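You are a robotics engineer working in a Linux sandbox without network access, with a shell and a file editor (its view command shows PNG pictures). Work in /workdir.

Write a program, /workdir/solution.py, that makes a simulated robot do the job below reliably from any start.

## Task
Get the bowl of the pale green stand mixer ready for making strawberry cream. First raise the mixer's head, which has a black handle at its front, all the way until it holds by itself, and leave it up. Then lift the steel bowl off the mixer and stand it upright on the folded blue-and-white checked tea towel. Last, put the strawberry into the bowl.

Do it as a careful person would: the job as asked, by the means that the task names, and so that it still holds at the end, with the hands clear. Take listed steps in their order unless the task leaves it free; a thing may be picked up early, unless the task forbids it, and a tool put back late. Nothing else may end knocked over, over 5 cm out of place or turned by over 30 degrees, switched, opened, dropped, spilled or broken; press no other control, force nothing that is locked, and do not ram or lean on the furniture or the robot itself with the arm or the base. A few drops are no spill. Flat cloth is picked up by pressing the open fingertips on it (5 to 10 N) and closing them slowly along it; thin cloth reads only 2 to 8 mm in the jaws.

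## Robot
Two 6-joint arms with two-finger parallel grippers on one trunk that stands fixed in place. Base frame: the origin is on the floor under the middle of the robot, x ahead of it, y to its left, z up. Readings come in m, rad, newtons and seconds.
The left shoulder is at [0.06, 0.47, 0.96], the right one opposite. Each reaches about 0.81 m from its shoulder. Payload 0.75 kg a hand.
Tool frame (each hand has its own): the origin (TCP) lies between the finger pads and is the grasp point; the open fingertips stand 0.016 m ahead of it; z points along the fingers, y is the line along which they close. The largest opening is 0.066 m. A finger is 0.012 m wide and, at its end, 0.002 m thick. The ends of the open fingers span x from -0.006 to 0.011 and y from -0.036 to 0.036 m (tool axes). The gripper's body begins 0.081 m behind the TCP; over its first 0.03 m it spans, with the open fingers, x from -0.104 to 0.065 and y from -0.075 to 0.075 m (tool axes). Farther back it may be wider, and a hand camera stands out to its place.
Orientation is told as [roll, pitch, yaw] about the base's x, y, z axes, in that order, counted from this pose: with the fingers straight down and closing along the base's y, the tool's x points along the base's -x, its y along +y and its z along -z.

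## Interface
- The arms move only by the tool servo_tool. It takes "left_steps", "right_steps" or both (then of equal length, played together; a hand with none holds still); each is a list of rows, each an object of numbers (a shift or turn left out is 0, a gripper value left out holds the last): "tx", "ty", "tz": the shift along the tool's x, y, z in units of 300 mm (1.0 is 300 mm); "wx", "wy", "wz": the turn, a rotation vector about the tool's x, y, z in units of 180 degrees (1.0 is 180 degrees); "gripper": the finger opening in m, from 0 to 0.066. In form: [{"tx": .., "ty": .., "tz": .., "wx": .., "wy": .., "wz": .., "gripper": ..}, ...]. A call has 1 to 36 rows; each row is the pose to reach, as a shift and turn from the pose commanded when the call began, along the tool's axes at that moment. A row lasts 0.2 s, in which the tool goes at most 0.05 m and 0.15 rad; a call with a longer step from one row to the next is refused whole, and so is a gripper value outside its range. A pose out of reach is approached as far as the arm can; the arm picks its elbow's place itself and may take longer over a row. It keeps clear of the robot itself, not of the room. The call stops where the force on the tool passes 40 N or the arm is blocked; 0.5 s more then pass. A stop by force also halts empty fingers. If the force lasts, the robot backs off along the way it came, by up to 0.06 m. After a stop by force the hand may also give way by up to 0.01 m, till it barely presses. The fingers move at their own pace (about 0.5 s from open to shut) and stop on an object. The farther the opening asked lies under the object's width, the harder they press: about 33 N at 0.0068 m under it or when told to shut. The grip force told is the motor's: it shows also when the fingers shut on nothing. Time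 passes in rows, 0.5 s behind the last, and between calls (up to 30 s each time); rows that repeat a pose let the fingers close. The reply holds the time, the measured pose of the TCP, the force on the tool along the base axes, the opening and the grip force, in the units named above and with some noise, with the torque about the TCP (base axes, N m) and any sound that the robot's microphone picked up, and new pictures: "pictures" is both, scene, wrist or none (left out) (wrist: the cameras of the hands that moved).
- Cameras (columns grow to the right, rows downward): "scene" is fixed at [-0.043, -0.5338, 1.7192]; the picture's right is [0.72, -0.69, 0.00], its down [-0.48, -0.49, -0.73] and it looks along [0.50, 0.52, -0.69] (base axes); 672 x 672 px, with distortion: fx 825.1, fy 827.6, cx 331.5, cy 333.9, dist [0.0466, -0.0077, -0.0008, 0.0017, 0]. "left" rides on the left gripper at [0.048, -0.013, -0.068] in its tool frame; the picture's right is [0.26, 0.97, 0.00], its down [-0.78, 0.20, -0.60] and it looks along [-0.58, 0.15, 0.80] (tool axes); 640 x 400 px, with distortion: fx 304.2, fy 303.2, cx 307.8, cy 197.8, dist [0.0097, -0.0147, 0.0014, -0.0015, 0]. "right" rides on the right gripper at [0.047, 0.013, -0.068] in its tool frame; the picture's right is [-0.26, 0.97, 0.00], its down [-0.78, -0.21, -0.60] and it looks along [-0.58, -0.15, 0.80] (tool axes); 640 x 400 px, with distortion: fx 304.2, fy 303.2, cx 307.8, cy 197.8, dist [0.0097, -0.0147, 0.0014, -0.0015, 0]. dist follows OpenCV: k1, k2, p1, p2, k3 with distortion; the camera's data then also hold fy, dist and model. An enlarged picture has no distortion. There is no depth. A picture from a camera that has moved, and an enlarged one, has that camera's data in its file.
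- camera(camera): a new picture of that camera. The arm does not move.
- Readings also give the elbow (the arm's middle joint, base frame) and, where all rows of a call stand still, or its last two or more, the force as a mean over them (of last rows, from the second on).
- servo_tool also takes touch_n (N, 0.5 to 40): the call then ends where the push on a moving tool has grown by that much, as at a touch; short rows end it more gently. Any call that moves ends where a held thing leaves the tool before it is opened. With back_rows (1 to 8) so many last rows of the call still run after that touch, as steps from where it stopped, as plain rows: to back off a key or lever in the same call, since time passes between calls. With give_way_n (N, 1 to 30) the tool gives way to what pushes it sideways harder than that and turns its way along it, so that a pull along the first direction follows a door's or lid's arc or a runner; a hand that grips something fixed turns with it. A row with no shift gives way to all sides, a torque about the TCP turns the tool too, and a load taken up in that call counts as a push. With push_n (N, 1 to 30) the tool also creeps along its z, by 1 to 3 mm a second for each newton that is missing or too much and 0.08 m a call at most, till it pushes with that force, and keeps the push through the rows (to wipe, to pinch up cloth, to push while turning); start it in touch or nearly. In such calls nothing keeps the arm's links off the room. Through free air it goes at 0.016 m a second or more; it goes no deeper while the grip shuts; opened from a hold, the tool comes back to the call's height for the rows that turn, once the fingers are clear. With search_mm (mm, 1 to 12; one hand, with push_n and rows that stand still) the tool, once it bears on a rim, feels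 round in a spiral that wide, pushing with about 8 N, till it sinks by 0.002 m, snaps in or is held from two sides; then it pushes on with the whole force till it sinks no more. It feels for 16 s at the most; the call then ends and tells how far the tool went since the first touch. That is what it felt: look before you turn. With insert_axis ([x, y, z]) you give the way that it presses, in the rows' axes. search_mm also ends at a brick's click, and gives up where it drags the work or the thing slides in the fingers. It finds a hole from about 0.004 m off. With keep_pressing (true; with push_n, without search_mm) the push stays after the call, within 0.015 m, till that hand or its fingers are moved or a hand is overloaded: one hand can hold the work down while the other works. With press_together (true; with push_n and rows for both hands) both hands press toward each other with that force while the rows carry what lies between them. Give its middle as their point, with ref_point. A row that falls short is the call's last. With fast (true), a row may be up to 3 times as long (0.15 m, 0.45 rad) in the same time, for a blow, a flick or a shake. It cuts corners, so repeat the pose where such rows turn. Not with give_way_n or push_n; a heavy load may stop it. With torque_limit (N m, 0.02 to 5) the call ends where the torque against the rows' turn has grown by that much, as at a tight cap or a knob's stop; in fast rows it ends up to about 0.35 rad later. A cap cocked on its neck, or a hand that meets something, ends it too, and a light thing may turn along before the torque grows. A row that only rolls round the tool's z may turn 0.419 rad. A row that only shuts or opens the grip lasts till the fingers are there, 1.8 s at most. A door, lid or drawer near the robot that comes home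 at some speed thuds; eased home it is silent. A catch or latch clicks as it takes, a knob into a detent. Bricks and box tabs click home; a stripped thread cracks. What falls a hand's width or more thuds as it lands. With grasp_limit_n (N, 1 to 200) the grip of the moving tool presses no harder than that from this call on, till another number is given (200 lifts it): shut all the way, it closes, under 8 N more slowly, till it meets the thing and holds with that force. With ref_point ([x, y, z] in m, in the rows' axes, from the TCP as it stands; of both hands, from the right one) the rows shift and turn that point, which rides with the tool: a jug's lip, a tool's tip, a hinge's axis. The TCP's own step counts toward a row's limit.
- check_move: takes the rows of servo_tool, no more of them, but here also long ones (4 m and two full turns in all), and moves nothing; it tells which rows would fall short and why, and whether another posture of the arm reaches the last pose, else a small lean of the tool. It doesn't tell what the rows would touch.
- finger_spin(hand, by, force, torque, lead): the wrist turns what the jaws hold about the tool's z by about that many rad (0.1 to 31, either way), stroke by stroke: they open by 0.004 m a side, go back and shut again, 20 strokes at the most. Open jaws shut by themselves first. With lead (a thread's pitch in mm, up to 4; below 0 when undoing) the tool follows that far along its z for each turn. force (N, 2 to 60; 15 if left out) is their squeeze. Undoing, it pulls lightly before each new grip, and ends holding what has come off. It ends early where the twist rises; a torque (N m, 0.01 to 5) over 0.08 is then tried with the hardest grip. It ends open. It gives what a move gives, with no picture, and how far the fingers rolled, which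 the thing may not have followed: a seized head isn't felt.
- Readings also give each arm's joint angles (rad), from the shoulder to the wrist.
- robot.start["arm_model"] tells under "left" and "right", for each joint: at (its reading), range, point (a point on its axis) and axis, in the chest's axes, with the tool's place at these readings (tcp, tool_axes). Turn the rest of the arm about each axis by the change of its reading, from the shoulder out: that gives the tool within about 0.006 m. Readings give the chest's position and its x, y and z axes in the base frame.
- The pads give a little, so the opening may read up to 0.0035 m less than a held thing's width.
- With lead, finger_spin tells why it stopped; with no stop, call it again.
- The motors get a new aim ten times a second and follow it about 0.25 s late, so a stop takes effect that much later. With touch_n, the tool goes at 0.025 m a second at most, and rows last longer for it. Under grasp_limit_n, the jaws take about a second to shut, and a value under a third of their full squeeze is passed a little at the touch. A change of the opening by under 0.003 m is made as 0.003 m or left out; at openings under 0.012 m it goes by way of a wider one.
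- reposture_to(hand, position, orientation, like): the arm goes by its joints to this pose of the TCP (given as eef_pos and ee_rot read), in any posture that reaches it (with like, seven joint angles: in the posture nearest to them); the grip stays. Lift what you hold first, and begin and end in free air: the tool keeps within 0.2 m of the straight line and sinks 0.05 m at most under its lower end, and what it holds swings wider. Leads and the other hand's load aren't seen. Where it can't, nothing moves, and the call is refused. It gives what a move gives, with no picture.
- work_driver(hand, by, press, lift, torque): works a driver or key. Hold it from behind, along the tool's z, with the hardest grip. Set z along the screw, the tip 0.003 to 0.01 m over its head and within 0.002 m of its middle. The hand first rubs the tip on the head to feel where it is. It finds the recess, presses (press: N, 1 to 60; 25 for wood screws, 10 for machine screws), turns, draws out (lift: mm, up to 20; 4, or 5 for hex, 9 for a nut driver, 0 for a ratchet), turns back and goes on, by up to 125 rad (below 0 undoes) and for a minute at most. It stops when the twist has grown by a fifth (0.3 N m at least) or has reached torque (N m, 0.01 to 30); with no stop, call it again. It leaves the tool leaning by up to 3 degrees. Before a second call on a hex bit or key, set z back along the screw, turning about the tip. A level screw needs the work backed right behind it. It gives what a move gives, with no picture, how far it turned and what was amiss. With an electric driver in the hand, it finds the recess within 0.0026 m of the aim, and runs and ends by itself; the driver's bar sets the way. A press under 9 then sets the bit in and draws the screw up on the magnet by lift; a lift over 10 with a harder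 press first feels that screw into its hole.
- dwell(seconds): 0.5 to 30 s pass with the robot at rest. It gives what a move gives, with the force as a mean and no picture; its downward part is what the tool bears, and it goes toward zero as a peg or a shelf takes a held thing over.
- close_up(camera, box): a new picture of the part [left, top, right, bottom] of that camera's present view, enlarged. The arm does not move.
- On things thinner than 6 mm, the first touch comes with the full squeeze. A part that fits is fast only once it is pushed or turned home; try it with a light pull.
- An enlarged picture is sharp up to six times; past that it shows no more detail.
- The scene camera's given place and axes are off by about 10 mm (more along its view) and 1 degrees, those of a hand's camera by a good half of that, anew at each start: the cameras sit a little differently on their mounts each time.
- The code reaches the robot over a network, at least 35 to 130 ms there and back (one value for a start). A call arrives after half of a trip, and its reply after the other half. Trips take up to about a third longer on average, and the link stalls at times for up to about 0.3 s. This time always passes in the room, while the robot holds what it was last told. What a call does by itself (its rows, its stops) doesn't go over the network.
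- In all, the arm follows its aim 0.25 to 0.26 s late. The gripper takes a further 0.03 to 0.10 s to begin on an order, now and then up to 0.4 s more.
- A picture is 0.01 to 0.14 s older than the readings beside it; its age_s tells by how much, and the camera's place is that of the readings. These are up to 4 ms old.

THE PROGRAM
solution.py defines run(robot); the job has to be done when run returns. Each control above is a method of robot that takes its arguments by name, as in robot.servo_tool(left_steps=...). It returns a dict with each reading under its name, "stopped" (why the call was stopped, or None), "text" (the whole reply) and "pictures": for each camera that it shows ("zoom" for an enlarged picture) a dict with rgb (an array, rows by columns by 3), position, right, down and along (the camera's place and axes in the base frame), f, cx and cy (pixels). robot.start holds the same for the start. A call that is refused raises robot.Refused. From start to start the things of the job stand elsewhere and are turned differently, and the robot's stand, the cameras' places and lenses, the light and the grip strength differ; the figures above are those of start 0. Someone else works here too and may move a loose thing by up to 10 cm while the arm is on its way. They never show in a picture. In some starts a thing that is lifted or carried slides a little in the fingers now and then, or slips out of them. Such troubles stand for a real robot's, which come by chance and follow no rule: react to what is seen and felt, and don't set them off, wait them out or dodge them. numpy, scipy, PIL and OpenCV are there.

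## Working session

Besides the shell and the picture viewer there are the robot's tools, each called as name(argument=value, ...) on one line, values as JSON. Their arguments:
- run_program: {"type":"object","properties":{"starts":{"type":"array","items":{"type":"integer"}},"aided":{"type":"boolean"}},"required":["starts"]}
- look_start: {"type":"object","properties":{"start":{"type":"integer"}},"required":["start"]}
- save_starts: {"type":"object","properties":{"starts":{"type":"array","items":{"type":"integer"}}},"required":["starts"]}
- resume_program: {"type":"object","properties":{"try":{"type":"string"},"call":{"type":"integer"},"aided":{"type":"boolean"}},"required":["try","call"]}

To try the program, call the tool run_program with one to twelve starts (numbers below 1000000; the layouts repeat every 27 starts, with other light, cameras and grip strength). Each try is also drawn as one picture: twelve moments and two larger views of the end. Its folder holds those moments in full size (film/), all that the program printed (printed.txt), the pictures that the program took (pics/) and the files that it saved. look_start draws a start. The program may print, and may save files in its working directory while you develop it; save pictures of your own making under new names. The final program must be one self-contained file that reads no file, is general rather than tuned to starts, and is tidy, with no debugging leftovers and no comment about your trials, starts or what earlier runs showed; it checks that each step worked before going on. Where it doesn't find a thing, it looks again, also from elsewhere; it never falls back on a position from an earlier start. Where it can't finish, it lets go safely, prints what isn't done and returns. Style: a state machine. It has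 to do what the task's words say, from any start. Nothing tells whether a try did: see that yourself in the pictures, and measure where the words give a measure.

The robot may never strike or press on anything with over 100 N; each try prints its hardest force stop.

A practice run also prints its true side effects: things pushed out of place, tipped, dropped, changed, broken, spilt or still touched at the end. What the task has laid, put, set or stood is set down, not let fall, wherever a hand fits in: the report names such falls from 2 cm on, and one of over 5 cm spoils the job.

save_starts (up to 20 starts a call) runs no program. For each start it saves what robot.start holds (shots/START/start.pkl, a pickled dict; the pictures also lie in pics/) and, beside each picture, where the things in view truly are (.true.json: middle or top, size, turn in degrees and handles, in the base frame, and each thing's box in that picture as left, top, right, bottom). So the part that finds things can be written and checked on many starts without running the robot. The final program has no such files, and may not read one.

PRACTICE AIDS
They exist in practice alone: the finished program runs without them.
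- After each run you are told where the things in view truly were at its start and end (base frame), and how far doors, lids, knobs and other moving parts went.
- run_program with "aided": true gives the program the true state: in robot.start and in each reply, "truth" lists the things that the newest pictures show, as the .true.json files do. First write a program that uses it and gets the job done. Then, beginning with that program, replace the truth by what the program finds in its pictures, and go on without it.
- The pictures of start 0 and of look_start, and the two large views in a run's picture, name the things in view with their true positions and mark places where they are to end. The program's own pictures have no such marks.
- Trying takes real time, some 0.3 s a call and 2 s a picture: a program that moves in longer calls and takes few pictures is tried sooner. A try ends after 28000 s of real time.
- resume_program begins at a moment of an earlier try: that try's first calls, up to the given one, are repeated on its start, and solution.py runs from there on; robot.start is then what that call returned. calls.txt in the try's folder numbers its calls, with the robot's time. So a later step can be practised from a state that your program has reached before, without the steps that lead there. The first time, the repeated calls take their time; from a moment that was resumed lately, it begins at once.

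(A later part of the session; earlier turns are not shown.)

View /tmp/a.png

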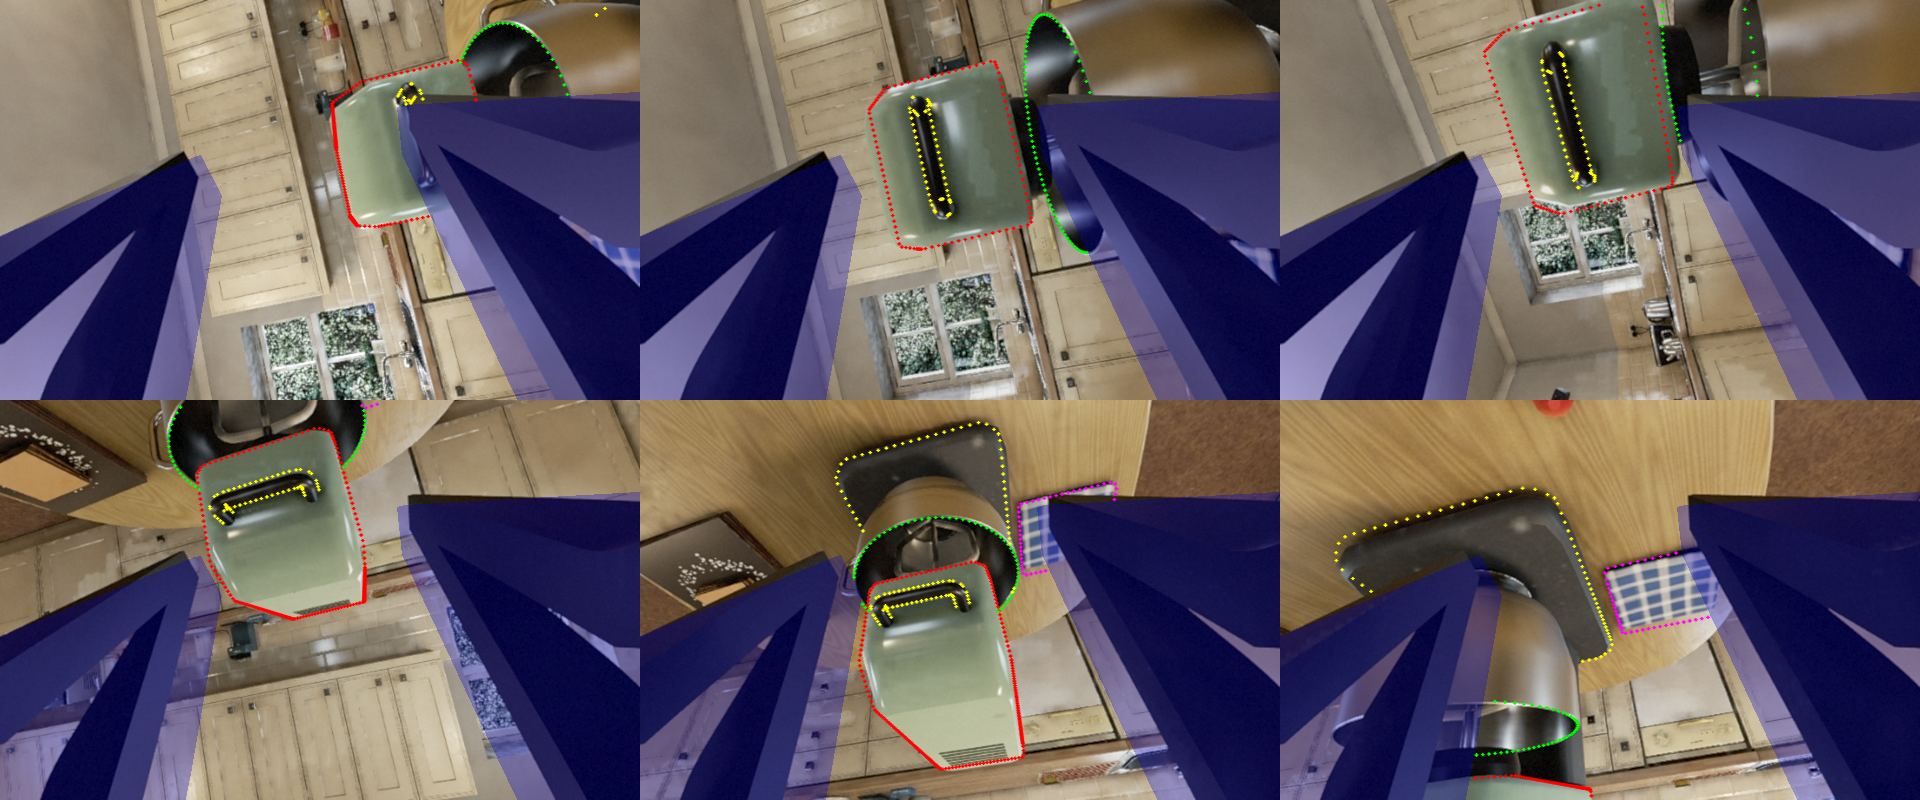

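```bash
cd /workdir; ls; ls dev runs; cat dev/mk.sh; cat dev/a_base.py dev/b_shapes.py
```

```text
dev
mont.py
pics
runs
shots
solution.py
start0
tab.py
dev:
a_base.py
an5.py
an5b.py
b_shapes.py
c_view.py
col.py
e1.py
e2.py
e3.py
e4.py
e5.py
fit_head.py
geo.py
grid.py
head0.pkl
kin.py
mk.sh
ov.py
p1.py
p2.py
p3.py
t1.py
util.py
vis.py

runs:
003_start0
003_start2
003_start6
004_start0
005_start11
006_start2
007_start11
008_start0
008_start11
008_start3
#!/bin/bash
cd /workdir/dev; cat "$@" > ../solution.py
import cv2
import numpy as np
from scipy.ndimage import gaussian_filter1d, maximum_filter1d
from scipy.spatial import ConvexHull
from scipy.spatial.transform import Rotation

# ---------------------------------------------------------------- geometry

UP = np.array([0.0, 0.0, 1.0])
FLAT = np.array([1.0, 1.0, 0.0])
DEG = np.pi / 180
norm = np.linalg.norm


def unit(v):
    return np.asarray(v, float) / norm(v)


def turn(vector):
    """Rotation matrix of a rotation vector."""
    return cv2.Rodrigues(np.asarray(vector, float))[0]


def turn_vector(matrix):
    return Rotation.from_matrix(matrix).as_rotvec()


def about_y(a):
    return np.array([[np.cos(a), 0, np.sin(a)], [0, 1, 0], [-np.sin(a), 0, np.cos(a)]])


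def about_z(a):
    return np.array([[np.cos(a), -np.sin(a), 0], [np.sin(a), np.cos(a), 0], [0, 0, 1]])


def heading(a):
    return np.array([np.cos(a), np.sin(a), 0.0])


def azimuth(v):
    return np.arctan2(v[1], v[0])


def tool_axes(pointing, closing):
    """Tool orientation with the fingers along `pointing`, closing as near `closing` as possible."""
    z = unit(pointing)
    y = unit(closing - z * (z @ closing))
    return np.column_stack([np.cross(y, z), y, z])


def mirrored(points):
    return np.vstack([points, np.array(points) * [1, -1, 1]])


def ring(radius, z, count=32):
    return np.array([heading(a) * radius + UP * z for a in np.arange(count) * 2 * np.pi / count])


def lattice(xs, ys, zs, pitch):
    ticks = [np.linspace(a, b, int(np.ceil((b - a) / pitch)) + 1) for a, b in (xs, ys, zs)]
    return np.array(np.meshgrid(*ticks)).reshape(3, -1).T


class Solid:
    """The convex hull of some points."""

    def __init__(self, points):
        self.points = np.asarray(points, float)
        self.hull = ConvexHull(self.points)
        self.planes = np.unique(self.hull.equations.round(6), axis=0)

    def distance(self, points):
        """A lower bound of each point's distance; negative inside."""
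        return (points @ self.planes[:, :3].T + self.planes[:, 3]).max(-1)

    def hides(self, eye, points, margin=0.0):
        """Whether the solid, grown by margin, lies between the eye and each point."""
        start = self.planes[:, :3] @ eye + self.planes[:, 3] - margin
        slope = (points - eye) @ self.planes[:, :3].T
        t = -start / np.where(np.abs(slope) < 1e-9, 1e-9, slope)
        enter = np.where(slope < 0, t, 0).max(1)
        leave = np.where(slope >= 0, t, 1).min(1)
        return enter < leave

    def outline(self, eye, pitch):
        """Points of the silhouette, with its direction and the outward normal at each."""
        faces = self.hull.equations
        seen = faces[:, :3] @ eye + faces[:, 3] > 0
        rows = []
        for face, corner in zip(*np.nonzero(seen[:, None] & ~seen[self.hull.neighbors])):
            a, b = self.points[np.delete(self.hull.simplices[face], corner)]
            outward = faces[face, :3] + faces[self.hull.neighbors[face, corner], :3]
            count = max(1, round(norm(b - a) / pitch))
            rows += [(a + (b - a) * (k + 0.5) / count, unit(b - a), outward) for k in range(count)]
        return np.array(rows).reshape(-1, 3, 3)


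def tube_outline(path, radius, eye, pitch):
    """Like Solid.outline, for a round rod bent along a path."""
    rows = []
    for a, b in zip(path[:-1], path[1:]):
        count = max(1, round(norm(b - a) / pitch))
        for k in range(count):
            middle = a + (b - a) * (k + 0.5) / count
            across = unit(np.cross(b - a, middle - eye))
            rows += [(middle + s * radius * across, unit(b - a), s * across) for s in (1, -1)]
    return np.array(rows)


def circle_outline(centre, radius, count=90):
    """Like Solid.outline, for a level circle."""
    outward = ring(1.0, 0.0, count)
    return np.stack([centre + radius * outward, np.cross(UP, outward), outward], 1)


# ---------------------------------------------------------------- shapes (m)
# The mixer's frame has its origin on the head's hinge, x toward the handle and z up.

HEAD = mirrored([
    (-0.025, 0.048, 0.016), (-0.028, 0.053, 0.019), (-0.033, 0.053, 0.1), (-0.034, 0.04, 0.098),
    (-0.011, 0.061, -0.001), (-0.012, 0.063, 0.093), (-0.015, 0.061, 0.109), (0.24, 0.063, -0.001),
    (0.24, 0.064, 0.093), (0.228, 0.061, 0.11), (0.238, 0.05, 0.106), (0.263, 0.06, 0.001),
    (0.262, 0.062, 0.083), (0.272, 0.05, 0.001), (0.274, 0.05, 0.074)])
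HANDLE = np.array([(0.275, -0.034, 0.056), (0.293, -0.034, 0.056), (0.2987, -0.0317, 0.056),
                   (0.301, -0.026, 0.056), (0.301, 0.026, 0.056), (0.2987, 0.0317, 0.056),
                   (0.293, 0.034, 0.056), (0.275, 0.034, 0.056)])
HANDLE_RADIUS = 0.0057
HANDLE_MIDDLE = np.array([0.301, 0.0, 0.056])
VENTS = np.array([0.035, 0.0, 0.108])
HEAD_TRAVEL = 50 * DEG
BEATER = mirrored([(x, y, z) for x in (0.2, 0.21)
                   for y, z in ((0.026, -0.17), (0.055, -0.125), (0.06, -0.065), (0.01, -0.04))])
HUB = np.vstack([ring(0.048, z, 12) for z in (0, -0.024)]) + [0.205, 0, 0]
COLUMN = mirrored([(x, 0.055, z) for x in (-0.035, 0.08) for z in (-0.2, 0)])
FOOT = mirrored([(x, y - inset, z) for z, inset in ((-0.228, 0.003), (-0.221, 0), (-0.207, 0), (-0.197, 0.009))
                 for x, y in ((-0.04 + inset, 0.1), (-0.022 + inset, 0.118),
                              (0.294 - inset, 0.118), (0.312 - inset, 0.1))])
TABLE_BELOW_HINGE = 0.233
SEATED_RIM = np.array([0.205, 0.0, -0.0415])

# The bowl is placed by the middle of its rim; the wall is given as (radius, height).
BOWL_WALL = np.array([(0.1, 0), (0.0985, -0.045), (0.09, -0.085), (0.072, -0.117), (0.047, -0.14), (0, -0.14)])
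BOWL_RADIUS, BOWL_HEIGHT, BOWL_DEPTH = 0.0995, 0.15, 0.14
TOWEL_SIDE, TOWEL_HEIGHT = 0.158, 0.017
BERRY_RADIUS, BERRY_HEIGHT = 0.017, 0.036

# The hand in its tool frame: rail, both cameras and the wrist motor, then one shut finger.
HAND_BODY = np.vstack([lattice((-0.019, 0.019), (-0.075, 0.075), (-0.095, -0.07), 0.02),
                       lattice((0.041, 0.064), (-0.024, 0.024), (-0.09, -0.068), 0.025),
                       lattice((-0.112, -0.036), (-0.021, 0.021), (-0.133, -0.095), 0.026),
                       lattice((-0.036, 0.02), (-0.025, 0.025), (-0.22, -0.095), 0.032)])
FINGER = np.array([(x, y, z) for z, xs, ys in (
    (0.016, (-0.003, 0.009), (0, 0.002)), (0, (-0.009, 0.013), (0.0015, 0.009)),
    (-0.015, (-0.015, 0.016), (0.003, 0.016)), (-0.03, (-0.022, 0.02), (0.0045, 0.023)),
    (-0.045, (-0.027, 0.028), (0.006, 0.026)), (-0.06, (-0.02, 0.02), (0.007, 0.026))) for x in xs for y in ys])
OPEN = 0.066


def fingers(opening):
    return mirrored(FINGER + [0, opening / 2, 0])
```

```bash
cd /workdir/dev; cat c_view.py util.py t1.py
```

```text
# ---------------------------------------------------------------- pictures


class View:
    """A picture with its camera's place."""

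    def __init__(self, picture, occluders=()):
        self.eye = np.array(picture["position"], float)
        self.axes = np.column_stack([picture[k] for k in ("right", "down", "along")]).astype(float)
        self.focal = np.array([picture["f"], picture.get("fy", picture["f"])])
        self.centre = np.array([picture["cx"], picture["cy"]])
        self.distortion = np.array(picture.get("dist", np.zeros(5)), float)
        r, g, b = cv2.split(cv2.GaussianBlur(np.asarray(picture["rgb"], np.float32), (0, 0), 0.7))
        self.maps = {"green": 8 * (g - 0.77 * r - 0.23 * b) / (g + 25), "dark": -np.log(g + 15),
                     "blue": 1.5 * np.log((b + 20) / (r + 20)), "red": np.log((r + 15) / (np.maximum(g, b) + 15))}
        self.hidden = np.zeros(g.shape, np.uint8)
        for points in occluders:
            points = points[(points - self.eye) @ self.axes[:, 2] > 0.004]
            if len(points) > 2:
                cv2.fillConvexPoly(self.hidden, cv2.convexHull(self.project(points).astype(np.int32)), 1)

    def moved(self, x, centre):
        """The same picture, its camera shifted by x[:3] and turned by x[3:] about a centre."""
        other = object.__new__(View)
        other.__dict__.update(self.__dict__)
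        other.eye = centre + turn(x[3:]) @ (self.eye - centre) + x[:3]
        other.axes = turn(x[3:]) @ self.axes
        return other

    def project(self, points):
        local = (np.asarray(points) - self.eye) @ self.axes
        x, y = np.moveaxis(local[..., :2] / np.maximum(local[..., 2:], 1e-3), -1, 0)
        k1, k2, p1, p2 = self.distortion[:4]
        r = x * x + y * y
        bent = np.stack([x * (k1 * r + k2 * r * r) + 2 * p1 * x * y + p2 * (r + 2 * x * x),
                         y * (k1 * r + k2 * r * r) + 2 * p2 * x * y + p1 * (r + 2 * y * y)], -1)
        return (np.stack([x, y], -1) + bent * (r < 2.5)[..., None]) * self.focal + self.centre

    def rays(self, pixels):
        matrix = np.array([[self.focal[0], 0, self.centre[0]], [0, self.focal[1], self.centre[1]], [0, 0, 1]])
        flat = cv2.undistortPoints(np.asarray(pixels, float).reshape(-1, 1, 2), matrix, self.distortion)
        rays = np.insert(flat.reshape(-1, 2), 2, 1.0, axis=1) @ self.axes.T
        return rays / norm(rays, axis=1, keepdims=True)

    def at_height(self, pixels, z):
        rays = self.rays(pixels)
        return self.eye + rays * ((z - self.eye[2]) / np.minimum(rays[:, 2], -1e-3))[:, None]

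    def shows(self, points):
        """Whether each point falls inside the picture and beside the fingers."""
        u, v = self.project(points).T
        height, width = self.hidden.shape
        inside = ((points - self.eye) @ self.axes[:, 2] > 0.02) & (u > 3) & (v > 3) & (u < width - 4) & (v < height - 4)
        return inside & (self.hidden[np.clip(v, 0, height - 1).astype(int), np.clip(u, 0, width - 1).astype(int)] == 0)

    def edge_strength(self, cue, pixels, normals, reach):
        """Strength (0 to 1) of an edge on each normal, for offsets from -reach to reach in half pixels.

        The cue names the map that is higher inside the outline; "any" takes a step in either direction.
        """
        half = 3 if cue == "any" else 5
        offsets = np.arange(-2 * reach - half, 2 * reach + half + 1) / 2
        u, v = np.moveaxis(pixels[:, None] + normals[:, None] * offsets[:, None], -1, 0).astype(np.float32)
        kernel = np.r_[1:half + 1, 0, -half:0][None] / (half * (half + 1) / 2)

        def step(name):
            line = cv2.remap(self.maps[name], u, v, cv2.INTER_LINEAR, borderMode=cv2.BORDER_REPLICATE)
            return cv2.filter2D(line, -1, kernel)[:, half:-half]

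        raw = 2 * np.hypot(step("dark"), step("blue")) if cue == "any" else np.maximum(step(cue), 0)
        hidden = cv2.remap(self.hidden, u, v, cv2.INTER_NEAREST, borderValue=1)[:, half:-half]
        return raw * raw / (raw * raw + 0.09) * (hidden == 0)


class Fit:
    """Moves a view's camera so that known outlines fall on the picture's edges.

    outlines(view) gives {name: (cue, rows of point, direction, outward)}. The camera may move by
    spread @ z, z being about unit size, with turns taken about centre. Afterwards x is that move, view the
    moved view and found[name] the number of outline points that lie on an edge, out of tried[name].
    """

    def __init__(self, view, outlines, spread, centre, reach):
        self.start, self.outlines, self.spread, self.centre = view, outlines, spread, centre
        self.z = np.zeros(spread.shape[1])
        self.found, self.tried = {}, {}
        chance = np.random.default_rng(0)
        while reach > 7:
            self.search(reach, chance)
            reach = int(reach * 0.45)
        for reach in (6, 4, 3, 3):
            self.refine(reach)
        self.x = spread @ self.z
        self.view = view.moved(self.x, centre)

    def measure(self, reach):
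        """Edge strengths across the outlines, how z shifts each outline point, and the points' names."""
        view = self.start.moved(self.spread @ self.z, self.centre)
        nudged = [self.start.moved(self.spread @ (self.z + d), self.centre) for d in np.eye(len(self.z)) * 1e-3]
        strengths, slopes, names = [np.zeros((0, 4 * reach + 1))], [np.zeros((0, len(self.z)))], []
        for name, (cue, rows) in self.outlines(view).items():
            self.found[name] = self.tried[name] = 0
            rows = rows[view.shows(rows[:, 0])] if len(rows) else rows
            if len(rows):
                points = rows[:, 0]
                pixels = view.project(points)
                normals = (view.project(points + 1e-4 * rows[:, 1]) - pixels)[:, ::-1] * [1, -1]
                normals *= np.where(((view.project(points + 1e-4 * rows[:, 2]) - pixels) * normals).sum(1) < 0, -1, 1)[:, None]
                normals /= norm(normals, axis=1, keepdims=True) + 1e-12
                strengths.append(view.edge_strength(cue, pixels, normals, reach))
                slopes.append(np.column_stack([((v.project(points) - pixels) * normals).sum(1) * 1e3 for v in nudged]))
                names += [name] * len(rows)
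        return np.vstack(strengths), np.vstack(slopes), np.array(names)

    def search(self, reach, chance):
        """Coarse step: samples camera moves and narrows in on those that put most outline on edges."""
        strength, slope, _ = self.measure(reach)
        if len(slope) < 10:
            return
        blur = max(2, reach // 5)
        strength = gaussian_filter1d(maximum_filter1d(strength, blur | 1, axis=1), blur * 0.8, axis=1)
        strength[:, [0, -1]] = 0
        rows = np.arange(len(slope))
        mean = np.zeros(len(self.z))
        cover = np.linalg.inv(np.eye(len(mean)) + slope.T @ slope / len(slope) / (0.35 * reach) ** 2)
        for count in (3000, 1000, 600, 600):
            steps = np.vstack([mean, chance.multivariate_normal(mean, cover, count)])
            at = np.clip(np.rint(2 * (steps @ slope.T + reach)).astype(int), 0, 4 * reach)
            score = strength[rows, at].mean(1) - 0.004 * ((steps + self.z) ** 2).sum(1)
            best = steps[np.argsort(-score)[:25]]
            mean, cover = best[0], np.atleast_2d(np.cov(best.T)) + 0.05 * cover
        self.z = self.z + mean

    def refine(self, reach):
        """Fine step: robust least squares on the nearest edges."""
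        strength, slope, names = self.measure(reach)
        if len(slope) < 10:
            return
        offsets = np.arange(-2 * reach, 2 * reach + 1) / 2
        peak = strength.max(1)
        near = np.abs(offsets - offsets[(strength - 0.01 * np.abs(offsets)).argmax(1)][:, None]) <= 2
        weight = near * np.maximum(strength - 0.6 * peak[:, None], 0) + 1e-9
        miss = weight @ offsets / weight.sum(1)
        step = np.zeros(len(self.z))
        for _ in range(4):
            trust = 0.15 * peak * (peak > 0.3) / (1 + ((miss - slope @ step) / (reach / 3)) ** 2)
            step = np.linalg.solve(slope.T @ (slope * trust[:, None]) + np.eye(len(step)), slope.T @ (trust * miss) - self.z)
        self.z = self.z + step
        on_edge = (peak > 0.4) & (np.abs(miss - slope @ step) < 1.8)
        for name in self.found:
            self.found[name], self.tried[name] = int(on_edge[names == name].sum()), int((names == name).sum())

    def holds(self, name, least, share=0.5):
        return self.found.get(name, 0) >= max(least, share * self.tried.get(name, 0))


import json,pickle,glob,sys,time
for f in ('a_base.py','b_shapes.py','c_view.py'): exec(open('/workdir/dev/'+f).read())
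np.set_printoptions(suppress=True,linewidth=200)
def pic(png):
    d=json.load(open(png[:-3]+'json')); d['rgb']=cv2.imread(png)[...,::-1].copy(); return d
def truth_of(s):
    T={x['name']:x for x in json.load(open(f'/workdir/shots/{s%27}/pics/000_scene.true.json'))['things']}
    return T,np.array(T['stand mixer head']['pivot']),about_z(np.radians(T['mixer bowl']['yaw']-90))
MOUNT={}
_s=pickle.load(open('/workdir/shots/0/start.pkl','rb'))
for k in ('left','right'):
    R=Rotation.from_euler('xyz',_s[k+'_ee_rot']).as_matrix()@np.diag([-1,1,-1]); v=View(_s['pictures'][k]); MOUNT[k]=(R.T@(v.eye-_s[k+'_eef_pos']),R.T@v.axes)
def tool_of(d,side):
    A=np.column_stack([d[k] for k in ('right','down','along')]); R=A@MOUNT[side][1].T; return np.array(d['position'])-R@MOUNT[side][0],R
def overlay(d,view,outl,extra=None):
    im=(255*(d['rgb'][...,::-1]/255.)**.75).astype(np.uint8).copy()
    im[view.hidden>0]=im[view.hidden>0]*0.7+[60,0,0]
    for name,(cue,rows) in outl.items():
        if len(rows):
            for p in view.project(rows[view.shows(rows[:,0]),0]): cv2.circle(im,tuple((p*8).astype(int)),9,{'green':(0,0,255),'dark':(0,255,255),'any':(0,255,0),'blue':(255,0,255),'red':(255,255,0)}[cue],-1,cv2.LINE_AA,3)
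    if extra: cv2.putText(im,extra,(4,16),0,0.5,(0,255,255))
    return im
def sheet(ims,cols,w,out='/tmp/a.png'):
    ims=[cv2.resize(i,(w,int(i.shape[0]*w/i.shape[1])),interpolation=cv2.INTER_AREA) for i in ims]; h=max(i.shape[0] for i in ims)
    M=np.zeros((h*((len(ims)+cols-1)//cols),w*cols,3),np.uint8)
    for k,i in enumerate(ims): M[h*(k//cols):h*(k//cols)+i.shape[0],w*(k%cols):w*(k%cols+1)]=i
    cv2.imwrite(out,M)
from util import *
ims=[]
for s in (0,11,3):
    T,pv,M=truth_of(s); head=Solid(HEAD@M.T+pv); foot=Solid(FOOT@M.T+pv); c=pv+M@SEATED_RIM
    bowl=Solid(np.vstack([ring(r,z,48) for r,z in BOWL_WALL[:-1]])+c); col=Solid(COLUMN@M.T+pv)
    w=T['folded tea towel']; towel=Solid(lattice((-.078,.078),(-.08,.08),(-.007,.007),1)@about_z(np.radians(w['yaw'])).T+w['centre'])
    def outl(v):
        def vis(rows,*S): 
            for x in S: rows=rows[~x.hides(v.eye,rows[:,0],-0.002)]
            return rows
        rim=circle_outline(c,BOWL_RADIUS)
        return dict(head=('green',head.outline(v.eye,.005)),handle=('dark',vis(tube_outline(HANDLE@M.T+pv,HANDLE_RADIUS,v.eye,.004),head)),rim=('any',vis(rim,head,bowl)),towel=('blue',vis(towel.outline(v.eye,.01),head,bowl,col)),foot=('dark',vis(foot.outline(v.eye,.012),head,bowl,col)))
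    for i,f in enumerate(sorted(glob.glob(f'../runs/008_start{s}/pics/*right.png'))[1:]):
        d=pic(f); p,R=tool_of(d,'right'); F=fingers(.066); g=F+np.sign(F-np.repeat([F[:24].mean(0),F[24:].mean(0)],24,0))*.002
        v=View(d,[g[:24]@R.T+p,g[24:]@R.T+p]); t=time.time()
        fit=Fit(v,outl,np.diag([.015]*3+[.05]*3),p,50)
        print(s,i,'world dp',(fit.x[:3]*1e3).round(1),'rot',np.degrees(fit.x[3:]).round(1),'tool dp',(R.T@fit.x[:3]*1e3).round(1),np.degrees(R.T@fit.x[3:]).round(1),' '.join(f'{k}:{fit.found[k]}/{fit.tried[k]}' for k in fit.found),round(time.time()-t,2))
        if s==11 and i%2: ims.append(overlay(d,fit.view,outl(fit.view)))
sheet(ims,3,640)
```

```bash
cd /workdir/dev; cat kin.py geo.py fit_head.py
```

```text
import numpy as np
from scipy.spatial.transform import Rotation as Rot
UP=np.array([0,0,1.]); DOWN=np.diag([-1.,1,-1])
def rv(v): return Rot.from_rotvec(v).as_matrix()
def lg(R): return Rot.from_matrix(R).as_rotvec()
def unit(v): v=np.asarray(v,float); return v/np.linalg.norm(v)
def Rz(a): c,s=np.cos(a),np.sin(a); return np.array([[c,-s,0],[s,c,0],[0,0,1.]])
def Ry(a): c,s=np.cos(a),np.sin(a); return np.array([[c,0,s],[0,1.,0],[-s,0,c]])
def Rx(a): c,s=np.cos(a),np.sin(a); return np.array([[1.,0,0],[0,c,-s],[0,s,c]])
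def frame(z,y):
    z=unit(z); y=unit(np.asarray(y,float)-z*(z@y)); return np.column_stack([np.cross(y,z),y,z])
L1,L2,L3,OFF=0.3059,0.3,0.2,0.196
LO=np.array([-3.054,-1.815,0.035,-3.054,-1.8326,-3.054]); HI=np.array([3.054,1.2217,3.1067,3.054,2.199,3.054])
SH={'left':np.array([0.06,0.47,0.96]),'right':np.array([0.06,-0.47,0.96])}
def fk(side,q):
    A=Rz(q[0]); e=SH[side]+A@Ry(q[1]+OFF)@UP*L1; F=A@Ry(q[1]+q[2]); w=e+F[:,2]*L2
    R=F@Rz(q[3])@Ry(q[4])@Rz(q[5]); return w+R[:,2]*L3,R,e,w
def ik(side,p,R,near=None):
    w=p-R[:,2]*L3-SH[side]; d=np.linalg.norm(w)
    c=(d*d-L1*L1-L2*L2)/(2*L1*L2)
    if abs(c)>1: return None
    b=np.arccos(c); a=np.arctan2(np.hypot(w[0],w[1]),w[2])-np.arctan2(L2*np.sin(b),L1+L2*c)
    q0=np.arctan2(w[1],w[0]); M=(Rz(q0)@Ry(a+b)).T@R
    out=[]
    for s in (1,-1):
        q=np.array([q0,a-OFF,b+OFF,np.arctan2(s*M[1,2],s*M[0,2]),s*np.arccos(np.clip(M[2,2],-1,1)),np.arctan2(s*M[2,1],-s*M[2,0])])
        if (q>=LO).all() and (q<=HI).all(): out.append(q)
    if near is None: return out
    return min(out,key=lambda q:np.abs(q-near).sum()) if out else None
class Arm:
    def __init__(s,robot,side):
        s.robot,s.side=robot,side; s.read(robot.start); s.verbose=True
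    def read(s,r):
        k=s.side
        if k+'_eef_pos' not in r: return
        s.r=r; s.p=np.array(r[k+'_eef_pos']); s.R=Rot.from_euler('xyz',r[k+'_ee_rot']).as_matrix()@DOWN
        q=np.delete(np.array(r[k+'_joint angles']),2)
        if k=='left': q=q*[-1,1,1,-1,1,-1]
        s.q=q; s.F=np.array(r[k+'_wrist_force']); s.M=np.array(r[k+'_moment']); s.w=r[k+'_width']; s.g=r[k+'_grasp_force']
    def play(s,poses,grip=None,tag='',**kw):
        """poses relative to measured pose at the call's begin"""
        poses=list(poses); p0,R0=s.p,s.R; r=None
        while poses:
            part,poses=poses[:36],poses[36:]
            rows=[]
            for p,R in part:
                t=R0.T@(p-p0)/0.3; w=lg(R0.T@R)/np.pi
                row=dict(zip(('tx','ty','tz','wx','wy','wz'),map(float,[*t,*w])))
                if grip is not None: row['gripper']=grip
                rows.append(row)
            k=dict(kw)
            if poses: k.pop('pictures',None)
            r=s.robot.servo_tool(**{s.side+'_steps':rows},**k); s.read(r); p0,R0=part[-1]
            if r['stopped']: break
        if s.verbose:
            print(f"{tag:10s} t={r['t']:.1f} p={s.p.round(4)} err={((s.p-p0)*1000).round(1)} rot={np.degrees(lg(s.R@R0.T)).round(1)} F={s.F} M={s.M} w={s.w} g={s.g} q={s.q.round(2)}")
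            ex=[l[:150] for l in r['text'].split('\n') if not l.startswith(('t:','left_','right_','chest','right joints','left joints','stops so'))]
            if ex: print('      ',ex)
        return r
    def line(s,p,R=None,step=0.03,turn=0.12,hold=0,**kw):
        R=s.R if R is None else R; w=lg(s.R.T@R)
        n=max(1,int(np.ceil(max(np.linalg.norm(p-s.p)/step,np.linalg.norm(w)/turn))))
        P=[(s.p+(p-s.p)*k/n,s.R@rv(w*k/n)) for k in range(1,n+1)]
        return s.play(P+[P[-1]]*hold,**kw)
    def joint(s,p,R,q=None,**kw):
        q=ik(s.side,p,R,s.q) if q is None else q; assert q is not None,'no ik'
        T=[fk(s.side,s.q+(q-s.q)*k/200)[:2] for k in range(201)]
        P=[];last=T[0]
        for i in range(1,201):
            if i==200 or np.linalg.norm(T[i+1][0]-last[0])>0.04 or np.linalg.norm(lg(last[1].T@T[i+1][1]))>0.13: P.append(T[i]); last=T[i]
        return s.play(P,**kw)
    def still(s,n=3,**kw): return s.play([(s.p,s.R)]*n,**kw)
def inplane(side,p,pitch,bar,sgn):
    d=unit((p-SH[side])*[1,1,0]); z=d*np.cos(pitch)+UP*np.sin(pitch); y=unit(np.cross(z,bar)); return frame(z,y*np.sign(y[2])*sgn)
def truth(r): return {t['name']:t for t in r['truth']}
np.set_printoptions(suppress=True,linewidth=200)
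def rim_pose(c,az,tilt,flip,lean=0.0,depth=0.02):
    """c rim centre; az azimuth of grip point; tilt in tangent plane (signed), lean outward"""
    r=np.array([np.cos(az),np.sin(az),0]); t=np.cross(UP,r)
    w=UP*np.cos(lean)+r*np.sin(lean); back=w*np.cos(tilt)+t*np.sin(tilt)
    R=frame(-back,np.cross(t,w)*flip)
    return c+r*0.099-w*depth,R
from scipy.spatial import ConvexHull
mir=lambda V:np.vstack([V,np.array(V)*[1,-1,1]])
def ring(r,z,n=24,c=(0,0)): a=np.arange(n)*2*np.pi/n; return np.c_[c[0]+r*np.cos(a),c[1]+r*np.sin(a),z+0*a]
HEAD=mir([(-.027,.05,.012),(-.033,.055,.1),(-.012,.063,0),(-.013,.063,.108),(.262,.063,0),(.235,.063,.108),(.262,.063,.082),(.274,.05,0),(.274,.05,.075)])
BEAT=mir([(.205+d,y,z) for d in(-.005,.005) for y,z in((.026,-.17),(.055,-.125),(.06,-.065),(.01,-.04))])
HUB=np.vstack([ring(.048,z,12,(.205,0)) for z in(0,-.024)])
BASE=mir([(u,.118,z) for u in(-.04,.312) for z in(-.233,-.197)])
COL=mir([(u,.055,z) for u in(-.035,.08) for z in(-.2,0)])
HND=mir([(u,.04,z) for u in(.27,.307) for z in(.05,.062)])
def planes(V): return np.unique(ConvexHull(V).equations.round(6),axis=0)
def mixer_solids(pv,M,ang):
    Q=Ry(-ang); return {k:planes(V@M.T+pv) for k,V in dict(head=HEAD@Q.T,beat=BEAT@Q.T,hub=HUB@Q.T,hnd=HND@Q.T,base=BASE,col=COL).items()}
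def box(x,y,z,d=0.013): return np.array(np.meshgrid(*[np.linspace(a,b,max(2,int(np.ceil((b-a)/d))+1)) for a,b in(x,y,z)])).reshape(3,-1).T
BODY=np.vstack([box((-.019,.019),(-.075,.075),(-.095,-.07)),box((.041,.064),(-.024,.024),(-.09,-.068)),box((-.112,-.036),(-.021,.021),(-.133,-.095),.02),box((-.036,.02),(-.025,.025),(-.22,-.095),.028)])
def fingers(w):
    F=[(x,y,z) for z,xs,ys in((.016,(-.003,.009),(0,.002)),(0,(-.009,.013),(.0015,.009)),(-.015,(-.015,.016),(.003,.016)),(-.03,(-.022,.02),(.0045,.023)),(-.045,(-.027,.028),(.006,.026)),(-.06,(-.02,.02),(.007,.026))) for x in xs for y in ys]
    return mir(np.array(F)+[0,w/2,0])
def clear(P,S): return {k:(P@E[:,:3].T+E[:,3]).max(1).min() for k,E in S.items()}
PROF=np.array([(.1,0),(.0985,-.045),(.09,-.085),(.072,-.117),(.047,-.14),(0,-.14)])
def bowl_clear(P,c):
    Q=np.c_[np.hypot(*(P-c)[:,:2].T),P[:,2]-c[2]]; a,d=PROF[:-1],np.diff(PROF,axis=0)
    t=np.clip(((Q[:,None]-a)*d).sum(2)/(d*d).sum(1),0,1); return np.linalg.norm(Q[:,None]-a-t[...,None]*d,axis=2).min()
from vis import *
import sys,glob
from scipy.sparse import lil_matrix
sec=lambda u,w,z0,z1,c:[(u,w-.004,z0),(u,w,z0+.006),(u,w,z1-c),(u,w-c*.3,z1-c*.3),(u,w-c,z1)]
V0=np.array(sec(-.03,.052,.012,.098,.012)+sec(-.012,.065,0,.108,.015)+sec(.24,.065,0,.108,.015)+sec(.262,.065,0,.088,.01)+sec(.273,.052,0.0,.075,.008))
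mir=lambda V:np.vstack([V,V*[1,-1,1]])
views=[]
for s in range(40):
    T,pv,M=truth_of(s); Tb={x['name']:x for x in json.load(open(f'../shots/{s}/pics/000_scene.true.json'))['things']}
    views.append(dict(cam=load(f'../shots/{s}/pics/000_scene.png'),pv=pv,M=M,T=Tb,x=np.zeros(6),ang=0,s=s))
def box_res(v,cam):
    T=v['T']; out=[]
    b=T['hulled strawberry']; l,t,r,bt=b['box']; out+=list(cam.proj(np.array(b['centre'])-[0,0,.002])-[(l+r)/2,(t+bt)/2])
    w=T['folded tea towel']; C=np.array([[a,b,c] for a in(-.5,.5) for b in(-.5,.5) for c in(-.5,.5)])*w['size']@Rz(np.radians(w['yaw'])).T+w['centre']
    uv=cam.proj(C); out+=list((np.r_[uv.min(0),uv.max(0)]-w['box'])*0.4)
    a=np.linspace(0,6.283,60); c=v['pv']+v['M']@[.205,0,-.041]; uv=cam.proj(c+0.1*np.c_[np.cos(a),np.sin(a),0*a]); bx=T['mixer bowl']['box']
    out+=[uv[:,0].min()-bx[0]] if v['cam'].eye[1]<0 else [uv[:,0].max()-bx[2]]
    out+=[(uv[:,1].min()-bx[1])*(v['cam'].eye[1]<0)]
    return np.array(out)
pri=np.array([.01]*3+[.012]*3)
for v in views:
    r=least_squares(lambda x:np.r_[box_res(v,v['cam'].moved(x))/0.7,x/pri],np.zeros(6),loss='soft_l1'); v['x']=r.x
print('box rms',np.sqrt(np.mean([box_res(v,v['cam'].moved(v['x']))**2 for v in views],0)).round(2))
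V=V0.copy()
for rng in (12,10,7,5,4,3,3,3):
    obs=[]
    for v in views:
        cam=v['cam'].moved(v['x']); W=mir(V)@v['M'].T+v['pv']; E=sil_edges(W,cam.eye); I=[];tt=[]
        for e in E:
            L=np.linalg.norm(np.diff(cam.proj(W[e]),axis=0)); n=max(1,int(L/5))
            for k in range(n): I.append(e); tt.append((k+.5)/n)
        I=np.array(I); tt=np.array(tt)[:,None]; uv=cam.proj(W[I[:,0]]*(1-tt)+W[I[:,1]]*tt); d=cam.proj(W[I[:,1]])-cam.proj(W[I[:,0]]); n=d[:,::-1]*[1,-1]; n/=np.linalg.norm(n,axis=1)[:,None]
        n*=np.sign(((uv-cam.proj(W.mean(0)))*n).sum(1))[:,None]
        t,sc=search(cam,'green',uv,n,rng); ok=(sc>0.3)&(uv>4).all(1)&(uv<667).all(1)
        obs.append((I[ok],tt[ok],(uv+n*t[:,None])[ok],n[ok]))
    nv=V.size
    def one(v,o,V,x):
        I,tt,uv,n=o; cam=v['cam'].moved(x); W=mir(V)@v['M'].T+v['pv']
        return np.r_[((cam.proj(W[I[:,0]]*(1-tt)+W[I[:,1]]*tt)-uv)*n).sum(1)/1.0,box_res(v,cam)/0.7,x/pri]
    for it in range(3):
        N=nv+6*len(views); H=np.zeros((N,N)); g=np.zeros(N); allr=[]
        for i,(v,o) in enumerate(zip(views,obs)):
            z=np.r_[V.ravel(),v['x']]; f=lambda z:one(v,o,z[:nv].reshape(-1,3),z[nv:]); r=f(z)
            J=np.column_stack([(f(z+np.eye(len(z))[k]*1e-5)-r)/1e-5 for k in range(len(z))]); w=1/(1+(r/(rng/4))**2); idx=np.r_[np.arange(nv),nv+6*i+np.arange(6)]
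            H[np.ix_(idx,idx)]+=J.T@(J*w[:,None]); g[idx]+=J.T@(r*w); allr.append(r[:len(o[0])])
        H[np.arange(nv),np.arange(nv)]+=1/.002**2; g[:nv]+=(V-V0).ravel()/.002**2
        d=-np.linalg.solve(H,g); V=V+d[:nv].reshape(-1,3)
        for i,v in enumerate(views): v['x']=v['x']+d[nv+6*i:nv+6*i+6]
    print(rng,np.percentile(np.abs(np.concatenate(allr)),[50,80,95]).round(2),flush=True)
print((V*1000).round(1).reshape(5,-1))
X=np.array([v['x'] for v in views]); print('cam err std',X.std(0).round(4),'mean',X.mean(0).round(4))
pickle.dump((V,X),open('head0.pkl','wb'))
```

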